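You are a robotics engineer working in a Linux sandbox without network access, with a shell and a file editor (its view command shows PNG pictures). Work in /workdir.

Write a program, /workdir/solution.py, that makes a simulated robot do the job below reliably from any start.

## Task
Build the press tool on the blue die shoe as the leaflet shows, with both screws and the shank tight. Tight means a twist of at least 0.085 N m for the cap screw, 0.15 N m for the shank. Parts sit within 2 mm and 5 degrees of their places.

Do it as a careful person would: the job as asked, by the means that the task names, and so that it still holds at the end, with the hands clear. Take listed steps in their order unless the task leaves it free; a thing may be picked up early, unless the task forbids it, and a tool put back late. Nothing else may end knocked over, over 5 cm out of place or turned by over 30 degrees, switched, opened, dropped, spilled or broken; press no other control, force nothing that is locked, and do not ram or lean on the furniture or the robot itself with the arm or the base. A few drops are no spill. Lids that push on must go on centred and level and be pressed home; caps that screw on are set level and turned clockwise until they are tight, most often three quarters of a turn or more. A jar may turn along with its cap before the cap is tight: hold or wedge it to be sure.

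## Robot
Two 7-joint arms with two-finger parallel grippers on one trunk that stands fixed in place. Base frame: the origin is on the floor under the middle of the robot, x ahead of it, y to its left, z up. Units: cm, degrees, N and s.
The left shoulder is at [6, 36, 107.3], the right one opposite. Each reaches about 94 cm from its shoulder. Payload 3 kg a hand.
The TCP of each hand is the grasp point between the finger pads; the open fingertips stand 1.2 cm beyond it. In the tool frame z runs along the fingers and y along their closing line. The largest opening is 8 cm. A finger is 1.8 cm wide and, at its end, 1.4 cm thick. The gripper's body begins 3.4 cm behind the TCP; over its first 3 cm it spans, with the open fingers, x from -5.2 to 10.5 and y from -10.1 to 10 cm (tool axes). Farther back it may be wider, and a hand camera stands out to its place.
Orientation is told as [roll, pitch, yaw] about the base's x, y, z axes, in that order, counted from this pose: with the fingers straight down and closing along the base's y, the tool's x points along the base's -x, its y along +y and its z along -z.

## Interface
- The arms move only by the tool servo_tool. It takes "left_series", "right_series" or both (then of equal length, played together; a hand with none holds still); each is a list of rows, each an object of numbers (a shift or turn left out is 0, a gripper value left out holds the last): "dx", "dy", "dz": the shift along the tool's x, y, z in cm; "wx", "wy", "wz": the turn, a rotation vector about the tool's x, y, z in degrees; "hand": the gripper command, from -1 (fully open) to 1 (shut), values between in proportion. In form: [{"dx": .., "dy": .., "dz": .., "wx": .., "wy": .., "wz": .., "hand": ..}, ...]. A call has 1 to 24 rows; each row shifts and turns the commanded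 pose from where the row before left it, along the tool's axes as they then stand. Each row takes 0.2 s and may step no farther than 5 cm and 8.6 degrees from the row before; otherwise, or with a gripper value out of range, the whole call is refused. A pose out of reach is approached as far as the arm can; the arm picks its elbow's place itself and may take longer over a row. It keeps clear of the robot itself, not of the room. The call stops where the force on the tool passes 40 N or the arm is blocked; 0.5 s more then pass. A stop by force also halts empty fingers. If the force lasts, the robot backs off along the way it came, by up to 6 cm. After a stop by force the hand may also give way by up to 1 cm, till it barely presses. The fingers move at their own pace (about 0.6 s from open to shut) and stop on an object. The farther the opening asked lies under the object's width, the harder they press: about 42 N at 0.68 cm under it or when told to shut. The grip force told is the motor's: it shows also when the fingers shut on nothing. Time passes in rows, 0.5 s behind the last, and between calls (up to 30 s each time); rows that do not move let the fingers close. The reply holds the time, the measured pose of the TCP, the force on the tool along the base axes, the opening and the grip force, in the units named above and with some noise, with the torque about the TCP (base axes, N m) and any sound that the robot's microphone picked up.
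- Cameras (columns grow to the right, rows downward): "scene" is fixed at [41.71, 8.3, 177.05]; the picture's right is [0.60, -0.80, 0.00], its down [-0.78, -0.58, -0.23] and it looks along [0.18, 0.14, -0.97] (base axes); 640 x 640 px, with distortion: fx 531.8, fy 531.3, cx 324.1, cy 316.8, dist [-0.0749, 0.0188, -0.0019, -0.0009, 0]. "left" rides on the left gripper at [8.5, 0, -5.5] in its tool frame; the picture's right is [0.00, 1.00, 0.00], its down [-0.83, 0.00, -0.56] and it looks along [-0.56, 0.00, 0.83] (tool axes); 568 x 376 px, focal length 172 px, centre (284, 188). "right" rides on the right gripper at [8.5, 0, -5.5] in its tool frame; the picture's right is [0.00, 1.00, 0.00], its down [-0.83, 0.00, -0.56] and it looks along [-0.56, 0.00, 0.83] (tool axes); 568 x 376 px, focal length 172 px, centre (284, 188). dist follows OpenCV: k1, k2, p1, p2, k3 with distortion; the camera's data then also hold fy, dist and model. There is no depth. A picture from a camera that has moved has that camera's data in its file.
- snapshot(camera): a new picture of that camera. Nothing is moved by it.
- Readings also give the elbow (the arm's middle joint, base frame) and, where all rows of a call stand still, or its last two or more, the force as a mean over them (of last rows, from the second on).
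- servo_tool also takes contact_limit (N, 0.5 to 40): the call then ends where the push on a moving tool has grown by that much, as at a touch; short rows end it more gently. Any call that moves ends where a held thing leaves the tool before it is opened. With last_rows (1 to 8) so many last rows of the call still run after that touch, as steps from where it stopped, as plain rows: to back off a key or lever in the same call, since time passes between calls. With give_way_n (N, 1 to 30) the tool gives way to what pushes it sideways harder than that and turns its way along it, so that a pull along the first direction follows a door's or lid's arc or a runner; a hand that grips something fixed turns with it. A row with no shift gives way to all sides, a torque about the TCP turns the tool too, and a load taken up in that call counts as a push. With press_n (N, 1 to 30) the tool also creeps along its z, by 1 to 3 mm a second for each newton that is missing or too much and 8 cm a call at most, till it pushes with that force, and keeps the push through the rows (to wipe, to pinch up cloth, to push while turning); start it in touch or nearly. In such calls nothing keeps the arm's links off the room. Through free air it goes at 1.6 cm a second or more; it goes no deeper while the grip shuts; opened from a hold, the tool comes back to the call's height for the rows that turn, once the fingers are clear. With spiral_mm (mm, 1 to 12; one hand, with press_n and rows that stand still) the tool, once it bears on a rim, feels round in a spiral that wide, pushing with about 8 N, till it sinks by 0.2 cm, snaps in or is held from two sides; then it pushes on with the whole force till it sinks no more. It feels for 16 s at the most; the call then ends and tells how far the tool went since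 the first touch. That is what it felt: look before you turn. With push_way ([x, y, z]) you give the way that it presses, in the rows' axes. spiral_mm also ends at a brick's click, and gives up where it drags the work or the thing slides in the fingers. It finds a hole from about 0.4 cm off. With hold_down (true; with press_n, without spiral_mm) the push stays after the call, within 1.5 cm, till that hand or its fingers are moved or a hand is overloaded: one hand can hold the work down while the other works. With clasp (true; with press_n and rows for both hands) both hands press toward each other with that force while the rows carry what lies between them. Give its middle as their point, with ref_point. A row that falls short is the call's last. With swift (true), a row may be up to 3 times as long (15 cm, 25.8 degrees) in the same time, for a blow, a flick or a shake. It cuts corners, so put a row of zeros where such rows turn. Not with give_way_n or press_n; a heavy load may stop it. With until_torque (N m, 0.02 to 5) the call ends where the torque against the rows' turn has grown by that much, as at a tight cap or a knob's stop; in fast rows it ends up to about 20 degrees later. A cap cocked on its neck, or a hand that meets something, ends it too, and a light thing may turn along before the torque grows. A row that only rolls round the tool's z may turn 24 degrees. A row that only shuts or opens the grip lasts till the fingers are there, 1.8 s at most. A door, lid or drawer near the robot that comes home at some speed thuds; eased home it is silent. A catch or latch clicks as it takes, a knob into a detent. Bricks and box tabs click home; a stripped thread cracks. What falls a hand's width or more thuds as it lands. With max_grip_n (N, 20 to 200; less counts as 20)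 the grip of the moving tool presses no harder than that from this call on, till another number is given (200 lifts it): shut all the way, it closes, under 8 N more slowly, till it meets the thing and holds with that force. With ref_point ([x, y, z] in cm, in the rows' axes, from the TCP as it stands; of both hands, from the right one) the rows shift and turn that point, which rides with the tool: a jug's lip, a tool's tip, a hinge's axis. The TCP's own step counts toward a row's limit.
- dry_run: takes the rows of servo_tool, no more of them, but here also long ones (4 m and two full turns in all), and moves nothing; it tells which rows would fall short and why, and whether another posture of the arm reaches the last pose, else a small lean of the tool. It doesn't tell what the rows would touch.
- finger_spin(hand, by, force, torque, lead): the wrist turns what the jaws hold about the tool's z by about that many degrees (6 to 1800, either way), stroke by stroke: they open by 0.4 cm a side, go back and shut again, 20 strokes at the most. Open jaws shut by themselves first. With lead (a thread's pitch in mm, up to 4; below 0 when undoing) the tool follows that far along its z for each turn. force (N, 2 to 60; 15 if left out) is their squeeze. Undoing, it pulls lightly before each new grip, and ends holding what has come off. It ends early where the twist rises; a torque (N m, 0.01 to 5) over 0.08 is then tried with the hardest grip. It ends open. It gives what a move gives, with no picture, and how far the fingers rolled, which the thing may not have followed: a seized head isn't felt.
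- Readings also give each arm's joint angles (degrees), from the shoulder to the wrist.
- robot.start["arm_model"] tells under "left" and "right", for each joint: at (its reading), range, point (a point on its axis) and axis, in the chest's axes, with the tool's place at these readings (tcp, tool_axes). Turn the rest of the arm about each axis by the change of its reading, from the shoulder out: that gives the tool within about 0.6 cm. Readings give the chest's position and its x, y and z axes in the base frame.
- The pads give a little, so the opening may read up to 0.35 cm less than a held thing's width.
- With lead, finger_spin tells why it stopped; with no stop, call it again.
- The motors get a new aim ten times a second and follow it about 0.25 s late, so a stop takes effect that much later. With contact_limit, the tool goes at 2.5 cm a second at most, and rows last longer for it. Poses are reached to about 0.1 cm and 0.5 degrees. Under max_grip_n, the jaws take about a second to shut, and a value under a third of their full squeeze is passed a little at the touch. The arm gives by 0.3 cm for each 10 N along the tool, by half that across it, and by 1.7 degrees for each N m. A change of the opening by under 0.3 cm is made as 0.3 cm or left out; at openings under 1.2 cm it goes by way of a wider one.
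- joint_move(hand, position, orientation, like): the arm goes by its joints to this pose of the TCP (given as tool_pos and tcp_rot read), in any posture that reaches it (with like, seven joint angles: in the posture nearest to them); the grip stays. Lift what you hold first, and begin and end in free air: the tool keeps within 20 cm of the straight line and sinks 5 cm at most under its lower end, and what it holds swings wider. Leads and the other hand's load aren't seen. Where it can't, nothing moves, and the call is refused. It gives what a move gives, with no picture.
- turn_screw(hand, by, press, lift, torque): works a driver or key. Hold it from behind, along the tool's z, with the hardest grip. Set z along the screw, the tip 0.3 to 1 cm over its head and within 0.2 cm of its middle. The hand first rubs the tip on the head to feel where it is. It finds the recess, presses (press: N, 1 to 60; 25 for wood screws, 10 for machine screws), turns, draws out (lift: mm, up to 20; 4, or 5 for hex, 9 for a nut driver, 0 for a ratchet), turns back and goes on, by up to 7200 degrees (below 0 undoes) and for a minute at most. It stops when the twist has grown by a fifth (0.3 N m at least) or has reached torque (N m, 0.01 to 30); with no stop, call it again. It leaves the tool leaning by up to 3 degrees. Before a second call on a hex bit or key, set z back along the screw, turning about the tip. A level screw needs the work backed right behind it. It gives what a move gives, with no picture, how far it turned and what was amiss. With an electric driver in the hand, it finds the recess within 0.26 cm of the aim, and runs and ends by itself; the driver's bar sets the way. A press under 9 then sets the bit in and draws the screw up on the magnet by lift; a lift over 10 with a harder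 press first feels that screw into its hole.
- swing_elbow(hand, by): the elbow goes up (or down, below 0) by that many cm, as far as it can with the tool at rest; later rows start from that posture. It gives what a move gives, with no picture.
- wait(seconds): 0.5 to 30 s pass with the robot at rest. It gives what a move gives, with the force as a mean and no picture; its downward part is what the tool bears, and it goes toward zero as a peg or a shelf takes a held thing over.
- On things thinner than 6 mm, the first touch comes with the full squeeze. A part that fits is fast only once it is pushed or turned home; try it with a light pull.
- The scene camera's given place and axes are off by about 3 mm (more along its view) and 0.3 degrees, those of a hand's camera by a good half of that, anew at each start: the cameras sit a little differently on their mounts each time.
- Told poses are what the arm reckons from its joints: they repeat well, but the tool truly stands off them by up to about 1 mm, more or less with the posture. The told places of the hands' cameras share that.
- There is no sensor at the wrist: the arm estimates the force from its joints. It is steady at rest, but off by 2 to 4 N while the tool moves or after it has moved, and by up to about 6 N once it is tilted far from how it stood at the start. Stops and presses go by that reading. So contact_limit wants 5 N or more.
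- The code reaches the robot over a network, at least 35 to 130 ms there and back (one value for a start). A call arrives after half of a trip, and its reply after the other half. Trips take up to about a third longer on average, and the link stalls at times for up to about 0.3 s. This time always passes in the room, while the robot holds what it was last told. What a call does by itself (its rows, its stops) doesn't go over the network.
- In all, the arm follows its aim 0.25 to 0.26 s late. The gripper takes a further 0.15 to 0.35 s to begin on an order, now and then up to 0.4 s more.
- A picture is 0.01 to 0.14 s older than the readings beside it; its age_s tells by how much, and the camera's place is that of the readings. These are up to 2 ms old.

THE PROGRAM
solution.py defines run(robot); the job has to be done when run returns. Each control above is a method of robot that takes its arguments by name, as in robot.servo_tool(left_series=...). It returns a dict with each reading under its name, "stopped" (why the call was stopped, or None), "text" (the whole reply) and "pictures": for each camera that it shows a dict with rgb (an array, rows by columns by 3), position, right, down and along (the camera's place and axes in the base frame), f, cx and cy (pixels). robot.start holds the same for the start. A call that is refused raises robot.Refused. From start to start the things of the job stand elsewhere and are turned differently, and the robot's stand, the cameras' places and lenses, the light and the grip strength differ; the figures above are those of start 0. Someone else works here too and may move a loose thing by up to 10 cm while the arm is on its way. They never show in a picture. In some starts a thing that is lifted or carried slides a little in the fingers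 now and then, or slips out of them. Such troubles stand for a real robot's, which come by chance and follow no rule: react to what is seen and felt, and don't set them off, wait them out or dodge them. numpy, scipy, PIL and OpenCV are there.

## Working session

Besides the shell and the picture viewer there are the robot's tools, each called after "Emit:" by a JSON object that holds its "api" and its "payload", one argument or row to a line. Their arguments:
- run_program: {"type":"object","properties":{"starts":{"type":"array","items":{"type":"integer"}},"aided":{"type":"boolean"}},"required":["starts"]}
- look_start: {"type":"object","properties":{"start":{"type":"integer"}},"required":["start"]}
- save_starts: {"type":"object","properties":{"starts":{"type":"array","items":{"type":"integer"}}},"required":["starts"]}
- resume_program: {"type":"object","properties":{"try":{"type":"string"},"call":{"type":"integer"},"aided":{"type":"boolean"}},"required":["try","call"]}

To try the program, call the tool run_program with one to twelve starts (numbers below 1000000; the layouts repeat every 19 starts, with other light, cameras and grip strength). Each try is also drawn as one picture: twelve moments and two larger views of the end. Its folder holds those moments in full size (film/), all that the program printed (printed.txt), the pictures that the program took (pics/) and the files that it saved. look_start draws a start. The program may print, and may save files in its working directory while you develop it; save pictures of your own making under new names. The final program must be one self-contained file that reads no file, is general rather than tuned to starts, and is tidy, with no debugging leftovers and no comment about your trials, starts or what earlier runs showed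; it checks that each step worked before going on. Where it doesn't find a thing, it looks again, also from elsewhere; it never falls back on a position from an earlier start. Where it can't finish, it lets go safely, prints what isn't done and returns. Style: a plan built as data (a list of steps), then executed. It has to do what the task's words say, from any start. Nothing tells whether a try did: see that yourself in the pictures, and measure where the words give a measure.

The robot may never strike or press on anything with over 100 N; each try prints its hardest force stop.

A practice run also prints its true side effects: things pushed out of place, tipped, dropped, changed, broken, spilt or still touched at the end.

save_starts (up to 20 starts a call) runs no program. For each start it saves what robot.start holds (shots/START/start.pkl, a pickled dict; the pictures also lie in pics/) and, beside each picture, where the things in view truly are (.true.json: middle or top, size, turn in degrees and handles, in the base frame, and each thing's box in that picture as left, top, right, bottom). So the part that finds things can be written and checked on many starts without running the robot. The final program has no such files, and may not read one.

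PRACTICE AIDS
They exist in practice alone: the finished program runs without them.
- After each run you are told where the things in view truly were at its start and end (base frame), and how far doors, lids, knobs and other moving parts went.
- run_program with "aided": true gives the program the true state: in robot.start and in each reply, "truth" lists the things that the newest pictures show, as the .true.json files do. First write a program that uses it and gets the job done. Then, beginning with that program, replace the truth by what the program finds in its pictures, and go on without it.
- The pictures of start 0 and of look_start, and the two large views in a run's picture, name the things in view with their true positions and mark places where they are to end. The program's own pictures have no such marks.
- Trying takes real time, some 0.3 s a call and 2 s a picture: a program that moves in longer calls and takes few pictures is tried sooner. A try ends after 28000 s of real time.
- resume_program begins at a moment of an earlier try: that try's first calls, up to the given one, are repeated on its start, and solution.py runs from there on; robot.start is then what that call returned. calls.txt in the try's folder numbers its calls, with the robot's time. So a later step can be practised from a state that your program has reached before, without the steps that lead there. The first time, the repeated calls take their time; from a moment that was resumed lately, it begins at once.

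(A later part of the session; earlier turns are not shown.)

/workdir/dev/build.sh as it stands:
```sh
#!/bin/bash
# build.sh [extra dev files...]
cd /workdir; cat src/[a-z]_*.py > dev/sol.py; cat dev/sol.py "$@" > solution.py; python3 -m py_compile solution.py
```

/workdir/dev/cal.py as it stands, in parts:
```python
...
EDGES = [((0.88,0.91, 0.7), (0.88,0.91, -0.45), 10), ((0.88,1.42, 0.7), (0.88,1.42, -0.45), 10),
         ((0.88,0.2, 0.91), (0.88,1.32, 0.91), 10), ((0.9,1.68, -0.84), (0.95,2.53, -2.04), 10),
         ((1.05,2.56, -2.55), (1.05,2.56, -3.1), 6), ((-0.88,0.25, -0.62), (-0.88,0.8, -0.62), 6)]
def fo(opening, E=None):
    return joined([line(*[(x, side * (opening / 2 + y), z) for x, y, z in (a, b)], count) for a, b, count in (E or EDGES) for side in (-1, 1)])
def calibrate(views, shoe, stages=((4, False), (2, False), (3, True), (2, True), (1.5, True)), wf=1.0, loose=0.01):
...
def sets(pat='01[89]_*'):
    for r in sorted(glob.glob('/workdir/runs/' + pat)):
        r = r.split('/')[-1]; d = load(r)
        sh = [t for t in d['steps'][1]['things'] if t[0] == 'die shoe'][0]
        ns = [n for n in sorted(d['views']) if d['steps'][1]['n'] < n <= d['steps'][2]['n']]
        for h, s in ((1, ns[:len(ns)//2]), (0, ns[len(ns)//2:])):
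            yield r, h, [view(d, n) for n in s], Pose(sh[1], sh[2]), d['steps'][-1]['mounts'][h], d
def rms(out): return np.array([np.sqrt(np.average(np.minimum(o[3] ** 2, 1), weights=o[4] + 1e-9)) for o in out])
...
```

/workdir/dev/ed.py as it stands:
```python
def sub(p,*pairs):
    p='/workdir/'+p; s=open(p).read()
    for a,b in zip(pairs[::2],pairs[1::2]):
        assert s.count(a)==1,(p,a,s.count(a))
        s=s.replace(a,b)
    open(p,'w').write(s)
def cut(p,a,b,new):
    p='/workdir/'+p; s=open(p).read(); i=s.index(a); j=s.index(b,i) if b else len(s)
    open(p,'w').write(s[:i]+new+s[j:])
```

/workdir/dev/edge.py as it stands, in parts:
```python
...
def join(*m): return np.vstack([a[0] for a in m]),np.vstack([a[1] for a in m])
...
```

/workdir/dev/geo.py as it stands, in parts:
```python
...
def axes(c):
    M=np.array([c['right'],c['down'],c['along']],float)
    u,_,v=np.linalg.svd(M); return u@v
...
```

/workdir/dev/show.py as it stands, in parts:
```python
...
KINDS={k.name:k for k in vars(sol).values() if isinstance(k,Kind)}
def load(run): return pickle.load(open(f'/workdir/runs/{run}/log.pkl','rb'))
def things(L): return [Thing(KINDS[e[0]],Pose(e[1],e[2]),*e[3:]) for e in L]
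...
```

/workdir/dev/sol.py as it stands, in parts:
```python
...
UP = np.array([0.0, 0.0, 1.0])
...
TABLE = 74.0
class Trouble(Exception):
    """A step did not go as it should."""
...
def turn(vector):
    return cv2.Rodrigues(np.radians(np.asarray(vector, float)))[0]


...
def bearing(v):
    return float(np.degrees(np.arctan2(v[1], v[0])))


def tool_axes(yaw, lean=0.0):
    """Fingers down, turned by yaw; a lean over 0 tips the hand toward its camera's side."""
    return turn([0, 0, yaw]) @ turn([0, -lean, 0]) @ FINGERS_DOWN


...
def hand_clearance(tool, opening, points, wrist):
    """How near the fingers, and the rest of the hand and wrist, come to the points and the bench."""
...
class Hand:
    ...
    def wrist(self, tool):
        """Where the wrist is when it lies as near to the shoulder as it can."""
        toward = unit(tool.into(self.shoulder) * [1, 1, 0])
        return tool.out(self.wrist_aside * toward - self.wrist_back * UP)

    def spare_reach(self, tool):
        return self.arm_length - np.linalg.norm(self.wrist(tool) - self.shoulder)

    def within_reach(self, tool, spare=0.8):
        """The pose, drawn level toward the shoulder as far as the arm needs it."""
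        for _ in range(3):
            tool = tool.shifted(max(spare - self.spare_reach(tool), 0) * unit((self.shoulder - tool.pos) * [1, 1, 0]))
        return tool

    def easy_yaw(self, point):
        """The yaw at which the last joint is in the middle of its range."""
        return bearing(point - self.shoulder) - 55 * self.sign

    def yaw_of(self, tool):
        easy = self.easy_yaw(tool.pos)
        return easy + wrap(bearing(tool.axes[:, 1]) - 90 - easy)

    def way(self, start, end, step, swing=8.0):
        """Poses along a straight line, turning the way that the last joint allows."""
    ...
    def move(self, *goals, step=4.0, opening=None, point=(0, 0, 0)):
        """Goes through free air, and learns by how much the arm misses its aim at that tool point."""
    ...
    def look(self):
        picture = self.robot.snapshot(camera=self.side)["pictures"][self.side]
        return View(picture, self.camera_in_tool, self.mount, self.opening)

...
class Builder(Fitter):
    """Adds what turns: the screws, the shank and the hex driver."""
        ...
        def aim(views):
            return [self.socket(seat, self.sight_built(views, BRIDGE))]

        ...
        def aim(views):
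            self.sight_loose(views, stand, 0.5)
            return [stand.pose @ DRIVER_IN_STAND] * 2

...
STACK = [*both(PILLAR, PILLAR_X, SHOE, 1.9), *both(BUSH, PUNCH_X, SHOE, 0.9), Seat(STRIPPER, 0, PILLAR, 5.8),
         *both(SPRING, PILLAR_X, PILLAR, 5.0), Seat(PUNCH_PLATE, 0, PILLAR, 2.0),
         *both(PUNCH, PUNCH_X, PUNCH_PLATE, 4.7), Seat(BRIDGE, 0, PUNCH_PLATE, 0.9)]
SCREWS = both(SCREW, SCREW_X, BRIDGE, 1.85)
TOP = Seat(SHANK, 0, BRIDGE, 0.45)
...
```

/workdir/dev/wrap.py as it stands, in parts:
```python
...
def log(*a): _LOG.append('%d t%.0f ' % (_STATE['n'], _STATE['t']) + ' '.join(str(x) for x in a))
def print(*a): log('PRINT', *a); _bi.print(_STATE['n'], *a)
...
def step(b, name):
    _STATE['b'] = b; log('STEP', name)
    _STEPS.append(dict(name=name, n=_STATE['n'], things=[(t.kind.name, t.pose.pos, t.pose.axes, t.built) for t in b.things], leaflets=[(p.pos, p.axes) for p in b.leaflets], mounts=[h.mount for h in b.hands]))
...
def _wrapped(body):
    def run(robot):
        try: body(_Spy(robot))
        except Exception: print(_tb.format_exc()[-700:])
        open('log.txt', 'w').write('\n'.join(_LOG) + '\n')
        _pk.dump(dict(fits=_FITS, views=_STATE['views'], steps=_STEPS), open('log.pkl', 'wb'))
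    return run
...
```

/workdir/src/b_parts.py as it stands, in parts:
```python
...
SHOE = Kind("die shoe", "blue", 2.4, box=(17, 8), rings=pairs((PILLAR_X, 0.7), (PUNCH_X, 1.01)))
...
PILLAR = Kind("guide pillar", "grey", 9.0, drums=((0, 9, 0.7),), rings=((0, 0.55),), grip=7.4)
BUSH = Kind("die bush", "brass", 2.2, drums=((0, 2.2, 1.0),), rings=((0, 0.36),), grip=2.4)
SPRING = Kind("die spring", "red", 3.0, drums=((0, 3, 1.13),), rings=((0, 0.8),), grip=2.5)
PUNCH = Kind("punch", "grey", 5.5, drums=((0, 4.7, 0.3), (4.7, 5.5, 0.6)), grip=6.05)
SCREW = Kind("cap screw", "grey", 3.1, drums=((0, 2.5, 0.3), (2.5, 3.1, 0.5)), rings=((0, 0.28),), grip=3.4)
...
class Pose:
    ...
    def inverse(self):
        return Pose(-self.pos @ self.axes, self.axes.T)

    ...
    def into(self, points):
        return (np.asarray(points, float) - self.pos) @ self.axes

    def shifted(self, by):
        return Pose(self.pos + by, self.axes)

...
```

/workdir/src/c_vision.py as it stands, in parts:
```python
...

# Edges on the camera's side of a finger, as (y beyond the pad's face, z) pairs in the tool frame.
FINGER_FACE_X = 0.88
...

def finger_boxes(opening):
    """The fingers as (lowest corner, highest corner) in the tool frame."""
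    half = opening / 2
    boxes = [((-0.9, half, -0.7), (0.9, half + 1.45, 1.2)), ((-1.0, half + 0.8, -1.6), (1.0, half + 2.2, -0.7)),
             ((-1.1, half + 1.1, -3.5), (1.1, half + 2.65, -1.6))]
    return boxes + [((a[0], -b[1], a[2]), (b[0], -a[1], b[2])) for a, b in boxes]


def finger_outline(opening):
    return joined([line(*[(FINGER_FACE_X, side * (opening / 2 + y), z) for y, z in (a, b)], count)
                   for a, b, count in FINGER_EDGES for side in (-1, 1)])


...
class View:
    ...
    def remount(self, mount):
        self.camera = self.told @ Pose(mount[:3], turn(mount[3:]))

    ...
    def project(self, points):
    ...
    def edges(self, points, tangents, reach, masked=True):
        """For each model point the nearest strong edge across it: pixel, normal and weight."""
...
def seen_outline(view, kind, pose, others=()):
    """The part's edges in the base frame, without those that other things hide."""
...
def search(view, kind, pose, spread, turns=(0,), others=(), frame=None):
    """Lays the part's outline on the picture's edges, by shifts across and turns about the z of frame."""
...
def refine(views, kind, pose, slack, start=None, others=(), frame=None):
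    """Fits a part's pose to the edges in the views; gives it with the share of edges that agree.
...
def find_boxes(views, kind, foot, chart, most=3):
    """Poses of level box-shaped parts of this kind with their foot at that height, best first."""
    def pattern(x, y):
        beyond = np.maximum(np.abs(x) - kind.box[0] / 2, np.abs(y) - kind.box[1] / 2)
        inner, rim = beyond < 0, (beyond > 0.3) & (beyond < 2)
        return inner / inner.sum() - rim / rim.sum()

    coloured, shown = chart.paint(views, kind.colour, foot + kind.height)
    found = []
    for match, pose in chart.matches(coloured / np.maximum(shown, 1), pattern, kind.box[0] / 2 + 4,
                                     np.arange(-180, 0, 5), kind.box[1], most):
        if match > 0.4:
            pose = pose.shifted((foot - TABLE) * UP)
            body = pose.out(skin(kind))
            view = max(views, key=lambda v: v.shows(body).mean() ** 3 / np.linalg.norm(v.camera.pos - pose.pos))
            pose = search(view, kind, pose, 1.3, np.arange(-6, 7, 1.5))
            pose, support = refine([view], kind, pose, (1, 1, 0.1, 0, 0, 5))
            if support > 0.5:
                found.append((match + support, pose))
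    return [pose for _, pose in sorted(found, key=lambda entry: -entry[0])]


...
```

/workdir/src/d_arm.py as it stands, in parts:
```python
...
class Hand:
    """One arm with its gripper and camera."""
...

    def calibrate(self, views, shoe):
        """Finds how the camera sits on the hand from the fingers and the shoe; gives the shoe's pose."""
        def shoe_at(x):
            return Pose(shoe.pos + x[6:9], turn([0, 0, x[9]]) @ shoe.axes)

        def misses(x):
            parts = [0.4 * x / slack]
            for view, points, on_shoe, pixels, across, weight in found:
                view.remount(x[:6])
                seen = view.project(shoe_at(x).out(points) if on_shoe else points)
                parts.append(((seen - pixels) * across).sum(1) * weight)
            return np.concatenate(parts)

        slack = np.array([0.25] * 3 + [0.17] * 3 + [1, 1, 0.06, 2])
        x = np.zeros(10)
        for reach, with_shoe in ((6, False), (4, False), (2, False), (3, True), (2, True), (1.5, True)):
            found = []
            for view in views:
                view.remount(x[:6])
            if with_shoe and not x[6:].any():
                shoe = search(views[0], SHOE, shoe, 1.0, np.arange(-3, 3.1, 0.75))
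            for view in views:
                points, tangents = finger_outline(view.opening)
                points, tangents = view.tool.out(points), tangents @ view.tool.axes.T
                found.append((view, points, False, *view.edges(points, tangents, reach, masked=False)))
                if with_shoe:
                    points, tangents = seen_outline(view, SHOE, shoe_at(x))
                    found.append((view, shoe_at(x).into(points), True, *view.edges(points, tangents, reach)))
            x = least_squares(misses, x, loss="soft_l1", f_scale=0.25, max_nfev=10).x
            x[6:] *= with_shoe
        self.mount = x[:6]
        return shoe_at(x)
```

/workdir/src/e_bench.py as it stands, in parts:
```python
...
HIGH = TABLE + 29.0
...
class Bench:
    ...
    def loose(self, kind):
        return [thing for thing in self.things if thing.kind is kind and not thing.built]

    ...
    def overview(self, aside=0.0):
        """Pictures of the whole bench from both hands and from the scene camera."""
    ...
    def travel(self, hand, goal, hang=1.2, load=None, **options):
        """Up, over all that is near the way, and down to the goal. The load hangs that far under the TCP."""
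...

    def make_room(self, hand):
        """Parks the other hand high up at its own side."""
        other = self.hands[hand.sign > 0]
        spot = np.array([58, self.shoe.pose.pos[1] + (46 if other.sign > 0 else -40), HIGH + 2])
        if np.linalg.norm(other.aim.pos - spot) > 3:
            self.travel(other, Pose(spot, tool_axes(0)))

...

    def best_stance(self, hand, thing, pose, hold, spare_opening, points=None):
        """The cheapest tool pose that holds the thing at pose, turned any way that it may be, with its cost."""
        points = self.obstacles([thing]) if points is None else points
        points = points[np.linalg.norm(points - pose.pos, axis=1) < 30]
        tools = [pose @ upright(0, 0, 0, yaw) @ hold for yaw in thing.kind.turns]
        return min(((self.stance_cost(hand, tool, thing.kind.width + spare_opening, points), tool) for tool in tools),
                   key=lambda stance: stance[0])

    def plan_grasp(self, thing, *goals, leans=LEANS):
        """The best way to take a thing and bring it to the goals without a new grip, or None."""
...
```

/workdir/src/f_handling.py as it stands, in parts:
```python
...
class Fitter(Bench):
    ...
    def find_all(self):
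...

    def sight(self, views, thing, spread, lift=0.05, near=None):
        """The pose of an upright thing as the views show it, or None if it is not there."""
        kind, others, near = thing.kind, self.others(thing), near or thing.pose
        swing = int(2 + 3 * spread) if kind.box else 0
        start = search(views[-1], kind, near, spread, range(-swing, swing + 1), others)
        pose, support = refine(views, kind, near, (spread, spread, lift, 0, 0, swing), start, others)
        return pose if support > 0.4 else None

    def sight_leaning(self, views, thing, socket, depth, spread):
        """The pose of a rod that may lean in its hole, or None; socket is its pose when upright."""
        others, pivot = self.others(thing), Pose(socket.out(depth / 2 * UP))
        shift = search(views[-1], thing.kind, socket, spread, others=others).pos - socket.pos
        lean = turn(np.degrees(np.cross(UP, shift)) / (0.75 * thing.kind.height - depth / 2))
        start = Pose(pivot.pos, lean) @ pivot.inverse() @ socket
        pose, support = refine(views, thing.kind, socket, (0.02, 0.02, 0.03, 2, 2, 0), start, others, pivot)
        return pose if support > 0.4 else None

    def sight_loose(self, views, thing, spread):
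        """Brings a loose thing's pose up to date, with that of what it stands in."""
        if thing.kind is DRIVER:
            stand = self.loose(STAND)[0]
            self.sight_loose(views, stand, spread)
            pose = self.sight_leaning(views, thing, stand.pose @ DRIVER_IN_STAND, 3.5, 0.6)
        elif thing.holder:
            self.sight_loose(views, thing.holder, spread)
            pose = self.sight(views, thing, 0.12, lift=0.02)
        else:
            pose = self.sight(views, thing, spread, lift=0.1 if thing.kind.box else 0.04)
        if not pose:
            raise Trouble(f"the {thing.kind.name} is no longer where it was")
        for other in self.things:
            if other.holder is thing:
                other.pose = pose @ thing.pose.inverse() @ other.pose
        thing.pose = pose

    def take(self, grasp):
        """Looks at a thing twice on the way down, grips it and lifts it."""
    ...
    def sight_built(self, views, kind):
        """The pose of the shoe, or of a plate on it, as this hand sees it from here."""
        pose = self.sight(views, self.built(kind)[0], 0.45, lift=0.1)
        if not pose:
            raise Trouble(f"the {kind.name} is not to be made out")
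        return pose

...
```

```bash
cd /workdir && cat > /tmp/b.py <<'E'
import sys; sys.path.insert(0,'dev')
import cal
from cal import *
S=[(views,shoe) for r,h,views,shoe,old,d in sets()]
cal.EDGES[:]=[((0.88,0.91, 0.7), (0.88,0.91, -0.45), 10), ((0.88,1.42, 0.7), (0.88,1.42, -0.45), 10),
         ((0.88,0.98, 0.91), (0.88,1.32, 0.91), 4),((0.88,0.2, 0.88), (0.88,.8, 0.88), 6), ((0.9,1.68, -0.84), (0.95,2.53, -2.04), 10),
         ((1.05,2.56, -2.55), (1.05,2.56, -3.1), 6), ((-0.88,0.25, -0.6), (-0.88,0.8, -0.6), 6)]
for it in range(3):
    E0=np.array([e[0]+e[1] for e in cal.EDGES]); cnt=[e[2] for e in cal.EDGES]
    if it==0: Ep=E0.copy()
    H=np.zeros((E0.size,)*2); g=np.zeros(E0.size); X=[]; RM=[]; RES=[]
    for views,shoe in S:
        x,s,out=calibrate(views,shoe,loose=0.03); X.append(x[:9]); RM.append(rms(out)); RES.append([o[3] for o in out[::2]])
        slack = np.array([0.15] * 3 + [0.1] * 3 + [1, 1, 0.04, 2] + [.03] * 9); sh=Pose(np.r_[shoe.pos[:2], TABLE], shoe.axes)
        def res(p):
            x=p[:19]; E=[(tuple(e[:3]),tuple(e[3:]),c) for e,c in zip(p[19:].reshape(-1,6),cnt)]; parts=[.4*x/slack*2]
            for k,on,pts,r,w,_,ac,px in out:
                v=views[k]; v.remount(x[:6])
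                P=Pose(sh.pos + x[6:9] + x[10 + 3 * k:13 + 3 * k], turn([0, 0, x[9]]) @ sh.axes).out(pts) if on else v.tool.out(fo(v.opening,E)[0])
                parts.append(((v.project(P)-px)*ac).sum(1)*w/np.sqrt(1+(r/.6)**2))
            return np.concatenate(parts)
        p=np.r_[x,E0.ravel()]; r0=res(p); J=np.stack([(res(p+e)-r0)/1e-4 for e in 1e-4*np.eye(len(p))],1)
        A=J.T@J; b=J.T@r0; K=A[19:,:19]@np.linalg.inv(A[:19,:19]); H+=A[19:,19:]-K@A[:19,19:]; g+=b[19:]-K@b[:19]
    lam=(1/.05)**2
    E=E0-np.linalg.solve(H+lam*np.eye(len(g)),g+lam*(E0-Ep).ravel()).reshape(-1,6)
    cal.EDGES[:]=[(tuple(e[:3]),tuple(e[3:]),c) for e,c in zip(E.round(3).tolist(),cnt)]
    print(np.mean(X,0),np.std(X,0),np.mean(RM,0))
print(cal.EDGES)
idx=np.cumsum([0]+[c for c in cnt for s in (0,1)])
for k in range(3):
    A=np.array([r[k] for r in RES]); print(k,np.array([np.median(A[:,a:b]) for a,b in zip(idx,idx[1:])]),np.array([np.std(np.median(A[:,a:b],1)) for a,b in zip(idx,idx[1:])]))
E
time python3 /tmp/b.py
```

```text
[-0.05 -0.02 -0.03 -0.29  0.06 -0.02 -0.01 -0.01  0.03] [0.13 0.13 0.21 0.12 0.11 0.09 0.14 0.13 0.06] [0.39 0.34 0.46 0.32 0.47 0.36]
[-0.05  0.02 -0.03  0.02  0.03 -0.02 -0.05 -0.01  0.  ] [0.12 0.13 0.21 0.12 0.11 0.09 0.14 0.13 0.06] [0.22 0.33 0.24 0.3  0.27 0.35]
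[-0.04  0.04 -0.03  0.09  0.02 -0.02 -0.06 -0.01  0.  ] [0.12 0.13 0.21 0.13 0.11 0.09 0.14 0.13 0.06] [0.21 0.33 0.23 0.3  0.24 0.35]
[((0.86, 0.925, 0.7), (0.875, 0.928, -0.45), 10), ((0.863, 1.439, 0.7), (0.872, 1.44, -0.45), 10), ((0.892, 0.98, 0.929), (0.885, 1.32, 0.924), 4), ((0.884, 0.2, 0.892), (0.892, 0.799, 0.902), 6), ((0.904, 1.696, -0.83), (0.995, 2.438, -2.092), 10), ((1.031, 2.526, -2.55), (1.026, 2.527, -3.1), 6), ((-0.865, 0.25, -0.58), (-0.869, 0.8, -0.582), 6)]
0 [ 0.03  0.09  0.04  0.1   0.04  0.02 -0.02  0.05 -0.02  0.01  0.   -0.08 -0.07  0.05] [0.17 0.14 0.13 0.12 0.17 0.19 0.21 0.17 0.09 0.1  0.16 0.12 0.36 0.17]
1 [-0.09 -0.05 -0.07  0.    0.02  0.02  0.09 -0.02  0.   -0.1  -0.   -0.08  0.07 -0.09] [0.14 0.19 0.14 0.16 0.3  0.25 0.17 0.18 0.06 0.1  0.14 0.12 0.18 0.17]
2 [ 0.01  0.09  0.08  0.14 -0.02  0.01 -0.05  0.08  0.05 -0.02 -0.   -0.19 -0.08 -0.01] [0.18 0.2  0.15 0.14 0.14 0.17 0.15 0.2  0.08 0.1  0.15 0.29 0.15 0.38]
real	0m33.249s
user	0m49.115s
sys	0m2.415s
```

```bash
cd /workdir && cat > /tmp/e.py <<'E'
import sys; sys.path.insert(0,'dev')
from ed import *
cut('src/c_vision.py','# Edges on the camera','def finger_boxes','''# The edges of a finger that its camera sees: two ends (tool frame, y from the pad's face), number of points.
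FINGER_EDGES = [((0.87, 0.927, 0.7), (0.87, 0.927, -0.45), 10), ((0.87, 1.44, 0.7), (0.87, 1.44, -0.45), 10),
                ((0.885, 0.98, 0.925), (0.885, 1.32, 0.925), 4), ((0.885, 0.2, 0.895), (0.885, 0.8, 0.895), 6),
                ((0.904, 1.696, -0.83), (0.995, 2.438, -2.092), 10), ((1.03, 2.527, -2.55), (1.03, 2.527, -3.1), 6),
                ((-0.867, 0.25, -0.58), (-0.867, 0.8, -0.58), 6)]


''')
sub('src/c_vision.py','(FINGER_FACE_X, side * (opening / 2 + y), z) for y, z in (a, b)','(x, side * (opening / 2 + y), z) for x, y, z in (a, b)')
cut('src/d_arm.py','    def calibrate(self',None,'''    def calibrate(self, views, shoe):
        """Finds how the camera sits on the hand from the shoe and the fingers; gives the shoe's pose."""
        def shoe_at(x, number):
            return Pose(shoe.pos + x[6:9] + x[10:].reshape(-1, 3)[number], turn([0, 0, x[9]]) @ shoe.axes)

        def misses(x):
            parts = [0.6 * x / slack]
            for number, points, on_shoe, pixels, across, weight in found:
                view = views[number]
                view.remount(x[:6])
                seen = view.project((shoe_at(x, number) if on_shoe else view.tool).out(points))
                parts.append(((seen - pixels) * across).sum(1) * weight)
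            return np.concatenate(parts)

        shoe = Pose(np.r_[shoe.pos[:2], TABLE], shoe.axes)
        shoes = [refine([view], SHOE, shoe, (1, 1, 0.3, 0, 0, 3), search(view, SHOE, shoe, 1.3, range(-3, 4)))[0]
                 for view in views]
        slack = np.array([0.15, 0.15, 0.22] + [0.15] * 3 + [1, 1, 0.06, 2] + [0.03] * 3 * len(views))
        x = np.r_[self.mount, np.zeros(len(slack) - 6)]
        for finger_reach in (0, 0, 3, 2, 1.5):
            found = []
            for number, (view, pose) in enumerate(zip(views, shoes)):
                view.remount(x[:6])
                points, tangents = seen_outline(view, SHOE, pose)
                found.append((number, pose.into(points), True, *view.edges(points, tangents, 2)))
                if finger_reach:
                    points, tangents = finger_outline(view.opening)
                    found.append((number, points, False, *view.edges(
                        view.tool.out(points), tangents @ view.tool.axes.T, finger_reach, masked=False)))
            x = least_squares(misses, x, loss="soft_l1", f_scale=0.3, max_nfev=10).x
            shoes = [shoe_at(x, number) for number in range(len(views))]
        if np.mean(np.abs(misses(x)) < 0.7) < 0.8:
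            raise Trouble(f"the pictures of the {self.side} camera do not agree")
        self.mount = x[:6]
        return Pose(np.r_[shoes[0].pos[:2], TABLE], shoes[0].axes)
''')
E
python3 /tmp/e.py; dev/build.sh dev/wrap.py; cat > /tmp/a.py <<'E'
import sys; sys.path.insert(0,'dev')
from cal import *
M={}
class H: side='x'
for r,h,views,shoe,old,d in sets():
    hh=H(); hh.mount=np.zeros(6)
    for v in views: v.remount(hh.mount)
    Hand.calibrate(hh,views,shoe); M[r,h]=hh.mount,old
pickle.dump(M,open('/tmp/mounts.pkl','wb'))
E
python3 /tmp/a.py; cat > dev/refit.py <<'E'
import sys; sys.path.insert(0,'/workdir/dev')
from cal import *
M=pickle.load(open('/tmp/mounts.pkl','rb'))
def newview(r,d,n):
    v=view(d,n)
    if (r,0) in M and v.tool:
        m=(v.told.inverse()@v.camera).pos; h=min((0,1),key=lambda h:np.linalg.norm(M[r,h][1][:3]-m)); v.remount(M[r,h][0]); v.h=h
    return v
def terr(v,kind,p):
    mid=p.out([0,0,kind.height/2]); t=[t for t in v.truth if t['name'].endswith(kind.name)]
    if kind is SHOE: return p.pos-np.round(p.pos)
    return mid-min(t,key=lambda t:np.linalg.norm(mid-t['centre']))['centre'] if t else None
if __name__=='__main__':
  from collections import defaultdict
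  for lift in (0.001,0.03,0.1):
    T=defaultdict(list)
    for r in sorted({k[0] for k in M}):
        d=load(r)
        for f in d['fits']:
            kind=KINDS[f['kind']]
            if not f['who'].startswith('sight<'): continue
            v=newview(r,d,f['n'][-1]); p=Pose(*f['pose']); e=terr(v,kind,p)
            if e is None or np.abs(e).max()>1: continue
            p=p.shifted(-e[2]*UP); o=things(f['others'])
            q,s=refine([v],kind,p,(.3,.3,lift,0,0,3*bool(kind.box)),search(v,kind,p,.4,range(-3,4) if kind.box else (0,),o),o)
            T[f['who'][6:],kind.name].append(np.r_[terr(v,kind,q)@turn([0,0,bearing(v.tool.axes[:,0])]),s])
    print('lift',lift)
    for k in sorted(T):
        A=np.array(T[k])
        if len(A)>5: print('%-28s'%' '.join(k),len(A),np.median(A,0),1.48*np.median(np.abs(A-np.median(A,0)),0)[:3],np.abs(A).max(0)[:3],A[:,3].min().round(2))
E
time python3 dev/refit.py
```

```text
lift 0.001
aim_at clamp bridge          6 [0.05 0.12 0.   0.9 ] [0.04 0.09 0.  ] [0.1  0.18 0.  ] 0.86
aim_at die shoe              32 [ 0.04  0.05 -0.    0.98] [0.06 0.14 0.  ] [0.18 0.17 0.  ] 0.81
fit die bush                 14 [-0.01  0.04 -0.    0.85] [0.11 0.12 0.  ] [0.14 0.19 0.  ] 0.72
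fit die shoe                 17 [0.06 0.02 0.   0.99] [0.06 0.12 0.  ] [0.13 0.2  0.  ] 0.92
fit die spring               10 [-0.02  0.05 -0.    0.99] [0.06 0.07 0.  ] [0.18 0.17 0.  ] 0.81
fit guide pillar             18 [ 0.07 -0.02 -0.    0.83] [0.08 0.09 0.  ] [0.18 0.19 0.  ] 0.7
fit punch plate              6 [0.07 0.09 0.   0.87] [0.02 0.06 0.  ] [0.13 0.2  0.  ] 0.82
sight_built clamp bridge     16 [0.04 0.02 0.   0.88] [0.07 0.03 0.  ] [0.14 0.08 0.  ] 0.81
sight_built die shoe         97 [ 0.02  0.02 -0.    0.95] [0.07 0.12 0.  ] [0.21 0.18 0.  ] 0.74
sight_built punch plate      13 [0.01 0.07 0.   0.87] [0.05 0.03 0.  ] [0.11 0.14 0.  ] 0.77
sight_loose cap screw        10 [-0.02  0.02  0.    0.76] [0.09 0.08 0.  ] [0.25 0.11 0.  ] 0.36
sight_loose die bush         41 [-0.03  0.04 -0.    0.88] [0.09 0.11 0.  ] [0.26 0.21 0.  ] 0.66
sight_loose die spring       28 [-0.03  0.01  0.    0.74] [0.1  0.08 0.  ] [0.26 0.15 0.  ] 0.56
sight_loose driver stand     7 [0.02 0.06 0.   0.98] [0.08 0.11 0.  ] [0.08 0.13 0.  ] 0.81
sight_loose guide pillar     44 [ 0.04  0.01 -0.    0.86] [0.08 0.07 0.  ] [0.25 0.14 0.  ] 0.77
sight_loose punch            14 [-0.08  0.04  0.    0.91] [0.07 0.07 0.  ] [0.19 0.16 0.  ] 0.8
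sight_loose punch plate      12 [-0.05  0.09  0.    0.81] [0.06 0.07 0.  ] [0.1  0.18 0.  ] 0.58
sight_loose stripper plate   14 [-0.   -0.02  0.    0.8 ] [0.05 0.14 0.  ] [0.15 0.18 0.  ] 0.69
sight_loose tool block       40 [0.   0.01 0.   1.  ] [0.05 0.1  0.  ] [0.19 0.17 0.  ] 0.72
lift 0.03
aim_at clamp bridge          6 [0.04 0.12 0.02 0.93] [0.04 0.09 0.02] [0.11 0.18 0.03] 0.87
aim_at die shoe              32 [ 0.04  0.05 -0.    0.98] [0.06 0.14 0.01] [0.17 0.17 0.02] 0.81
fit die bush                 14 [-0.02  0.04 -0.    0.85] [0.11 0.12 0.  ] [0.14 0.19 0.  ] 0.72
fit die shoe                 17 [0.06 0.02 0.01 0.99] [0.06 0.11 0.01] [0.13 0.2  0.02] 0.92
fit die spring               10 [-0.02  0.05 -0.    0.99] [0.07 0.07 0.  ] [0.18 0.17 0.  ] 0.77
fit guide pillar             18 [ 0.07 -0.02 -0.    0.83] [0.08 0.09 0.  ] [0.17 0.19 0.  ] 0.7
fit punch plate              6 [0.08 0.09 0.01 0.87] [0.02 0.06 0.01] [0.13 0.21 0.02] 0.83
sight_built clamp bridge     16 [0.04 0.01 0.01 0.89] [0.07 0.04 0.  ] [0.14 0.08 0.02] 0.82
sight_built die shoe         97 [ 0.02  0.02 -0.    0.95] [0.07 0.11 0.01] [0.2  0.18 0.03] 0.86
sight_built punch plate      13 [0.01 0.06 0.01 0.88] [0.05 0.02 0.01] [0.11 0.14 0.02] 0.79
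sight_loose cap screw        10 [-0.02  0.02  0.    0.76] [0.09 0.08 0.  ] [0.25 0.11 0.  ] 0.36
sight_loose die bush         41 [-0.03  0.04 -0.    0.88] [0.09 0.11 0.  ] [0.26 0.21 0.01] 0.66
sight_loose die spring       28 [-0.03  0.01  0.01  0.72] [0.1  0.08 0.  ] [0.26 0.15 0.01] 0.57
sight_loose driver stand     7 [0.02 0.05 0.01 0.98] [0.08 0.12 0.  ] [0.08 0.13 0.01] 0.83
sight_loose guide pillar     44 [ 0.04  0.01 -0.    0.86] [0.08 0.07 0.  ] [0.25 0.14 0.  ] 0.79
sight_loose punch            14 [-0.08  0.04  0.    0.92] [0.07 0.07 0.  ] [0.19 0.16 0.01] 0.8
sight_loose punch plate      12 [-0.04  0.09  0.02  0.85] [0.1  0.07 0.06] [0.12 0.18 0.08] 0.79
sight_loose stripper plate   14 [-0.   -0.02  0.01  0.82] [0.07 0.14 0.02] [0.15 0.17 0.06] 0.77
sight_loose tool block       40 [0.01 0.01 0.01 1.  ] [0.06 0.1  0.01] [0.2  0.17 0.05] 0.73
lift 0.1
aim_at clamp bridge          6 [0.06 0.12 0.08 0.91] [0.05 0.09 0.04] [0.12 0.18 0.13] 0.87
aim_at die shoe              32 [ 0.04  0.05 -0.    0.98] [0.06 0.13 0.03] [0.17 0.17 0.06] 0.84
fit die bush                 14 [-0.03  0.04 -0.02  0.85] [0.11 0.12 0.  ] [0.15 0.19 0.03] 0.72
fit die shoe                 17 [0.06 0.03 0.02 0.99] [0.07 0.11 0.03] [0.13 0.2  0.07] 0.92
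fit die spring               10 [-0.01  0.04 -0.01  0.99] [0.06 0.07 0.  ] [0.18 0.17 0.03] 0.77
fit guide pillar             18 [ 0.07 -0.02 -0.01  0.83] [0.09 0.09 0.01] [0.16 0.19 0.02] 0.7
fit punch plate              6 [0.08 0.07 0.07 0.87] [0.03 0.09 0.03] [0.14 0.23 0.11] 0.75
sight_built clamp bridge     16 [0.06 0.02 0.06 0.88] [0.07 0.04 0.04] [0.17 0.08 0.12] 0.82
sight_built die shoe         97 [ 0.03  0.01 -0.    0.96] [0.06 0.12 0.04] [0.2  0.2  0.11] 0.89
sight_built punch plate      13 [0.01 0.06 0.03 0.87] [0.06 0.03 0.06] [0.17 0.14 0.1 ] 0.78
sight_loose cap screw        10 [-0.01  0.02  0.    0.76] [0.09 0.08 0.01] [0.21 0.11 0.02] 0.55
sight_loose die bush         41 [-0.06  0.04 -0.02  0.9 ] [0.09 0.11 0.01] [0.25 0.21 0.06] 0.7
sight_loose die spring       28 [-0.01  0.02  0.06  0.85] [0.09 0.08 0.04] [0.22 0.15 0.14] 0.57
sight_loose driver stand     7 [0.03 0.06 0.08 0.98] [0.07 0.1  0.04] [0.09 0.13 0.14] 0.89
sight_loose guide pillar     44 [ 0.02  0.01 -0.01  0.88] [0.08 0.07 0.01] [0.24 0.14 0.04] 0.79
sight_loose punch            14 [-0.07  0.04  0.01  0.91] [0.09 0.08 0.02] [0.17 0.16 0.05] 0.82
sight_loose punch plate      12 [-0.01  0.09  0.07  0.84] [0.09 0.07 0.08] [0.13 0.18 0.14] 0.8
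sight_loose stripper plate   14 [ 0.   -0.02  0.02  0.83] [0.07 0.14 0.06] [0.15 0.17 0.1 ] 0.79
sight_loose tool block       40 [ 0.02 -0.02  0.03  1.  ] [0.05 0.11 0.06] [0.2  0.16 0.16] 0.76
real	0m48.032s
user	0m45.187s
sys	0m3.523s
```

```bash
cd /workdir && python3 dev/show.py 019_start6 /tmp/o.png 4 3 214,130,354,320 32 49 51 019_start7:188 019_start7:201 019_start5:32 019_start5:34 019_start10:28; python3 - <<'E'
import sys; sys.path.insert(0,'/workdir/dev')
from show import *
d=load('019_start6'); print(sorted(d['views'])); print(d['views'][51]['truth'])
E
```

```text
[0, 2, 4, 6, 8, 9, 12, 14, 16, 19, 21, 23, 25, 27, 32, 34, 40, 42, 44, 49, 51]
[{'name': 'guide pillar', 'centre': [61.0, -6.8, 79.0], 'size': [1.4, 1.4, 9.0], 'yaw': -120.0, 'tilt': 0, 'foot_top_z': [74.5, 83.5]}, {'name': 'die bush', 'centre': [69.7, -3.1, 75.1], 'size': [2.0, 2.0, 2.2], 'yaw': -24.0, 'tilt': 0, 'foot_top_z': [74.0, 76.2]}, {'name': 'die spring', 'centre': [55.5, 4.1, 75.5], 'size': [2.3, 2.3, 3.0], 'yaw': -103.0, 'tilt': 0, 'foot_top_z': [74.0, 77.0]}, {'name': 'punch', 'centre': [54.4, 20.2, 77.3], 'size': [1.2, 1.2, 5.5], 'yaw': -89.0, 'tilt': 0, 'foot_top_z': [74.6, 80.1]}, {'name': 'guide pillar', 'centre': [61.0, -19.5, 80.9], 'size': [1.4, 1.4, 9.0], 'yaw': -114.0, 'tilt': 1, 'foot_top_z': [76.4, 85.4]}, {'name': 'die bush', 'centre': [72.3, -15.1, 75.1], 'size': [2.0, 2.0, 2.2], 'yaw': 129.0, 'tilt': 0, 'foot_top_z': [74.0, 76.2]}, {'name': 'die spring', 'centre': [67.3, 24.3, 75.5], 'size': [2.3, 2.3, 3.0], 'yaw': 25.0, 'tilt': 0, 'foot_top_z': [74.0, 77.0]}, {'name': 'punch', 'centre': [49.6, 20.1, 77.3], 'size': [1.2, 1.2, 5.5], 'yaw': -89.0, 'tilt': 0, 'foot_top_z': [74.6, 80.1]}, {'name': 'stripper plate', 'centre': [48.2, -33.1, 75.8], 'size': [15.2, 4.0, 0.8], 'yaw':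 -108.0, 'tilt': 0, 'foot_top_z': [75.4, 76.2]}, {'name': 'punch plate', 'centre': [55.1, -35.4, 76.0], 'size': [15.2, 4.0, 1.2], 'yaw': -108.0, 'tilt': 0, 'foot_top_z': [75.4, 76.6]}, {'name': 'clamp bridge', 'centre': [61.9, -37.6, 76.3], 'size': [9.6, 3.6, 1.8], 'yaw': -108.0, 'tilt': 0, 'foot_top_z': [75.4, 77.2]}, {'name': 'cap screw', 'centre': [54.5, 16.2, 76.7], 'size': [1.0, 1.0, 3.1], 'yaw': -89.0, 'tilt': 0, 'foot_top_z': [75.2, 78.3]}, {'name': 'cap screw', 'centre': [49.7, 16.1, 76.7], 'size': [1.0, 1.0, 3.1], 'yaw': -89.0, 'tilt': 0, 'foot_top_z': [75.2, 78.3]}, {'name': 'shank', 'centre': [52.2, 11.2, 77.6], 'size': [2.5, 2.5, 3.9], 'yaw': -89.0, 'tilt': 0, 'foot_top_z': [75.7, 79.6]}, {'name': 'hex driver', 'centre': [74.8, -33.0, 80.9], 'size': [3.0, 3.0, 12.6], 'yaw': -111.0, 'tilt': 2, 'foot_top_z': [74.5, 87.3]}, {'name': 'wooden rest', 'centre': [55.1, -35.4, 74.7], 'size': [12.0, 21.0, 1.4], 'yaw': -108.0, 'tilt': 0, 'foot_top_z': [74.0, 75.4]}]
```

View /tmp/o.png

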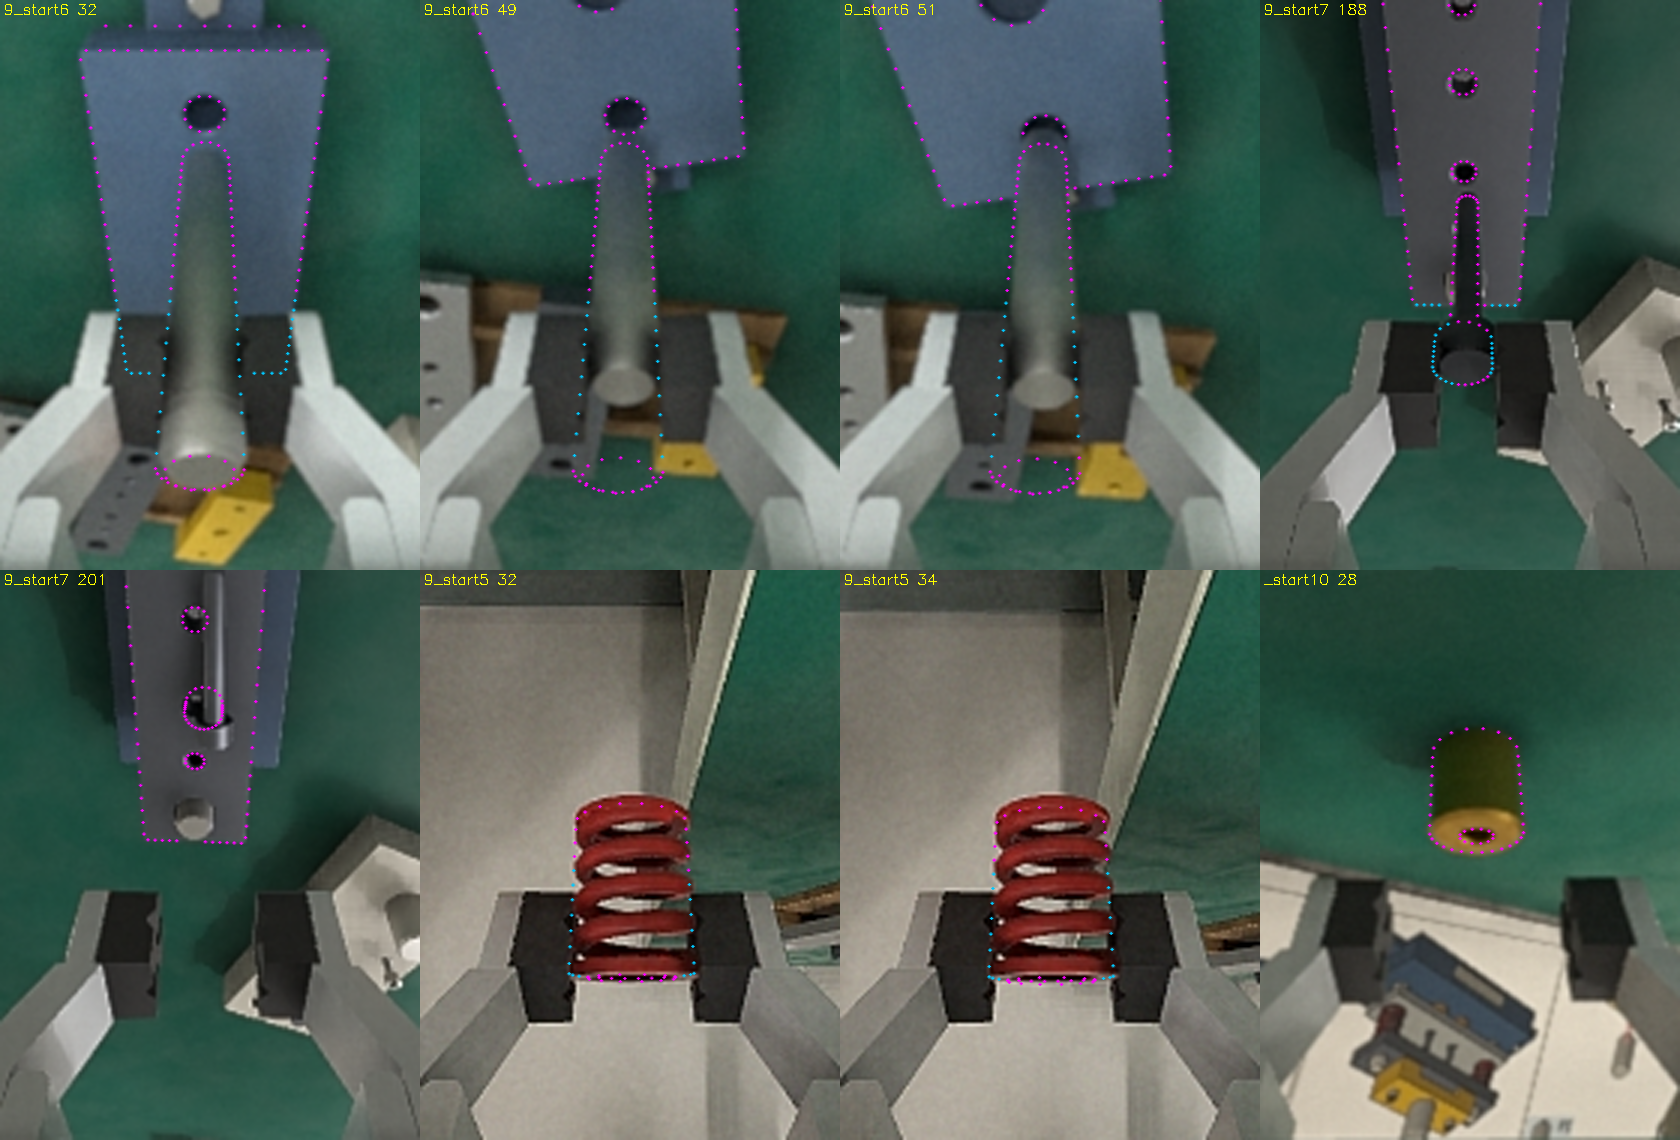

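```bash
cd /workdir
cat > /tmp/e.py <<'E'
import sys; sys.path.insert(0,'dev')
from ed import *
sub('src/c_vision.py','(1, 1, 0.1, 0, 0, 5)','(1, 1, 0.3, 0, 0, 5)','found.append((match + support, pose))','found.append((match + support, Pose(np.r_[pose.pos[:2], foot], pose.axes)))')
sub('src/f_handling.py','def sight(self, views, thing, spread, lift=0.05, near=None)','def sight(self, views, thing, spread, near=None)',
 '(spread, spread, lift, 0, 0, swing)','(spread, spread, 0, 0, 0, swing)',', 0.12, lift=0.02)',', 0.12)',', spread, lift=0.1 if thing.kind.box else 0.04)',', spread)',', 0.45, lift=0.1)',', 0.45)',' lift=0.05,','')
sub('src/b_parts.py','grip=2.4)','grip=2.2)','grip=6.05','grip=5.75')
cut('src/e_bench.py','    def make_room','    def best_stance','''    def parking(self, hand):
        """Where a hand waits: high up at its own side, the right one clear of the wall."""
        spot = (52, 56) if hand.sign > 0 else (58, self.shoe.pose.pos[1] - 40)
        return Pose(np.array([*spot, HIGH + 2]), tool_axes(0))

    def make_room(self, hand):
        other = self.hands[hand.sign > 0]
        if np.linalg.norm(other.aim.pos - self.parking(other).pos) > 3:
            self.travel(other, self.parking(other))

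    def stance_cost(self, hand, tool, opening, points):
        """How awkward a tool pose is; infinite where it is out of reach or too near to something."""
        spare = min(hand.spare_reach(tool), hand.spare_reach(tool.shifted(8 * UP)))
        twist = abs(hand.yaw_of(tool) - hand.easy_yaw(tool.pos))
        parked = self.parking(self.hands[hand.sign > 0]).pos
        apart = min(hand.sign * (point[1] - parked[1]) for point in (tool.pos, hand.wrist(tool)))
        if spare < 0.45 or twist > 135 or apart < 23:
            return np.inf
        fingers, body = hand_clearance(tool, opening, points, hand.wrist(tool))
        if fingers < 0.08 or body < 0.4:
            return np.inf
        return (4 * max(1.5 - spare, 0) + (twist / 90) ** 2 + 0.1 * max(34 - apart, 0)
                + 12 * max(0.6 - fingers, 0) + 4 * max(1.6 - body, 0))

''')
E
python3 /tmp/e.py; cat > dev/exp_drop.py <<'E'

def _body(robot):
    b = Builder(robot); rng = np.random.default_rng(int(abs(robot.start['left_tool_pos'][0] * 1000)))
    step(b, 'find'); b.find_all(); step(b, 'cal'); b.calibrate()
    seats = STACK + SCREWS + [TOP]; used = {}
    for seat in seats:
        try:
            step(b, str(seat)); place = b.shoe.pose @ seat.on(SHOE); kind = seat.kind
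            grasps = [g for t in b.loose(kind) if (g := b.plan_grasp(t))]
            if not grasps: continue
            g = min(grasps, key=lambda g: g.cost); hand = g.hand; home = g.thing.pose
            b.take(g)
            top = 76.4 if kind is PILLAR else 83.5
            z = top + max(kind.grip, 1.2) + 2.5
            a = hand.aim; up = Pose(np.r_[a.pos[:2], max(z, a.pos[2] + 1)], a.axes); over = Pose(np.r_[place.pos[:2], up.pos[2]], a.axes)
            poses = [hand.within_reach(p) for p in hand.way(a, up, 2.5) + hand.way(up, over, 2.5)]
            k = int(rng.integers(0, max(min(len(poses) - 3, 8), 1)))
            rows = []
            for j, p in enumerate(poses[:k + 4]):
                c = hand.aim.inverse() @ p; hand.aim = p
                rows.append(dict(zip(("dx", "dy", "dz"), c.pos.tolist()), **({'hand': 1 - 2 * (kind.width + 0.6) / 8} if j >= k else {})))
            hand.reply = robot.servo_tool(**{hand.side + '_series': rows}); hand.aim = hand.pose
            b.load = None; b.things.remove(g.thing); spot = hand.pose.pos
            hand.move(hand.within_reach(hand.aim.shifted(3 * UP)))
            ns = []
            for yaw in (-120, 0, 120):
                ax = tool_axes(hand.easy_yaw(spot) + yaw)
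                b.travel(hand, hand.within_reach(Pose(np.r_[spot[:2], 90], ax), 1.5), opening=8); v = hand.look(); ns.append(v.n)
            step(b, 'DROP'); _STEPS[-1].update(kind=kind.name, spot=spot, views=ns, home=(home.pos, home.axes))
        except Trouble as t:
            log('TROUBLE', t)
            if b.load:
                b.load.hand.fingers(8); b.things.remove(b.load.thing); b.load = None
    step(b, 'end'); b.overview()
run = _wrapped(_body)
E
dev/build.sh dev/wrap.py dev/exp_drop.py
```

```text
(no output)
```

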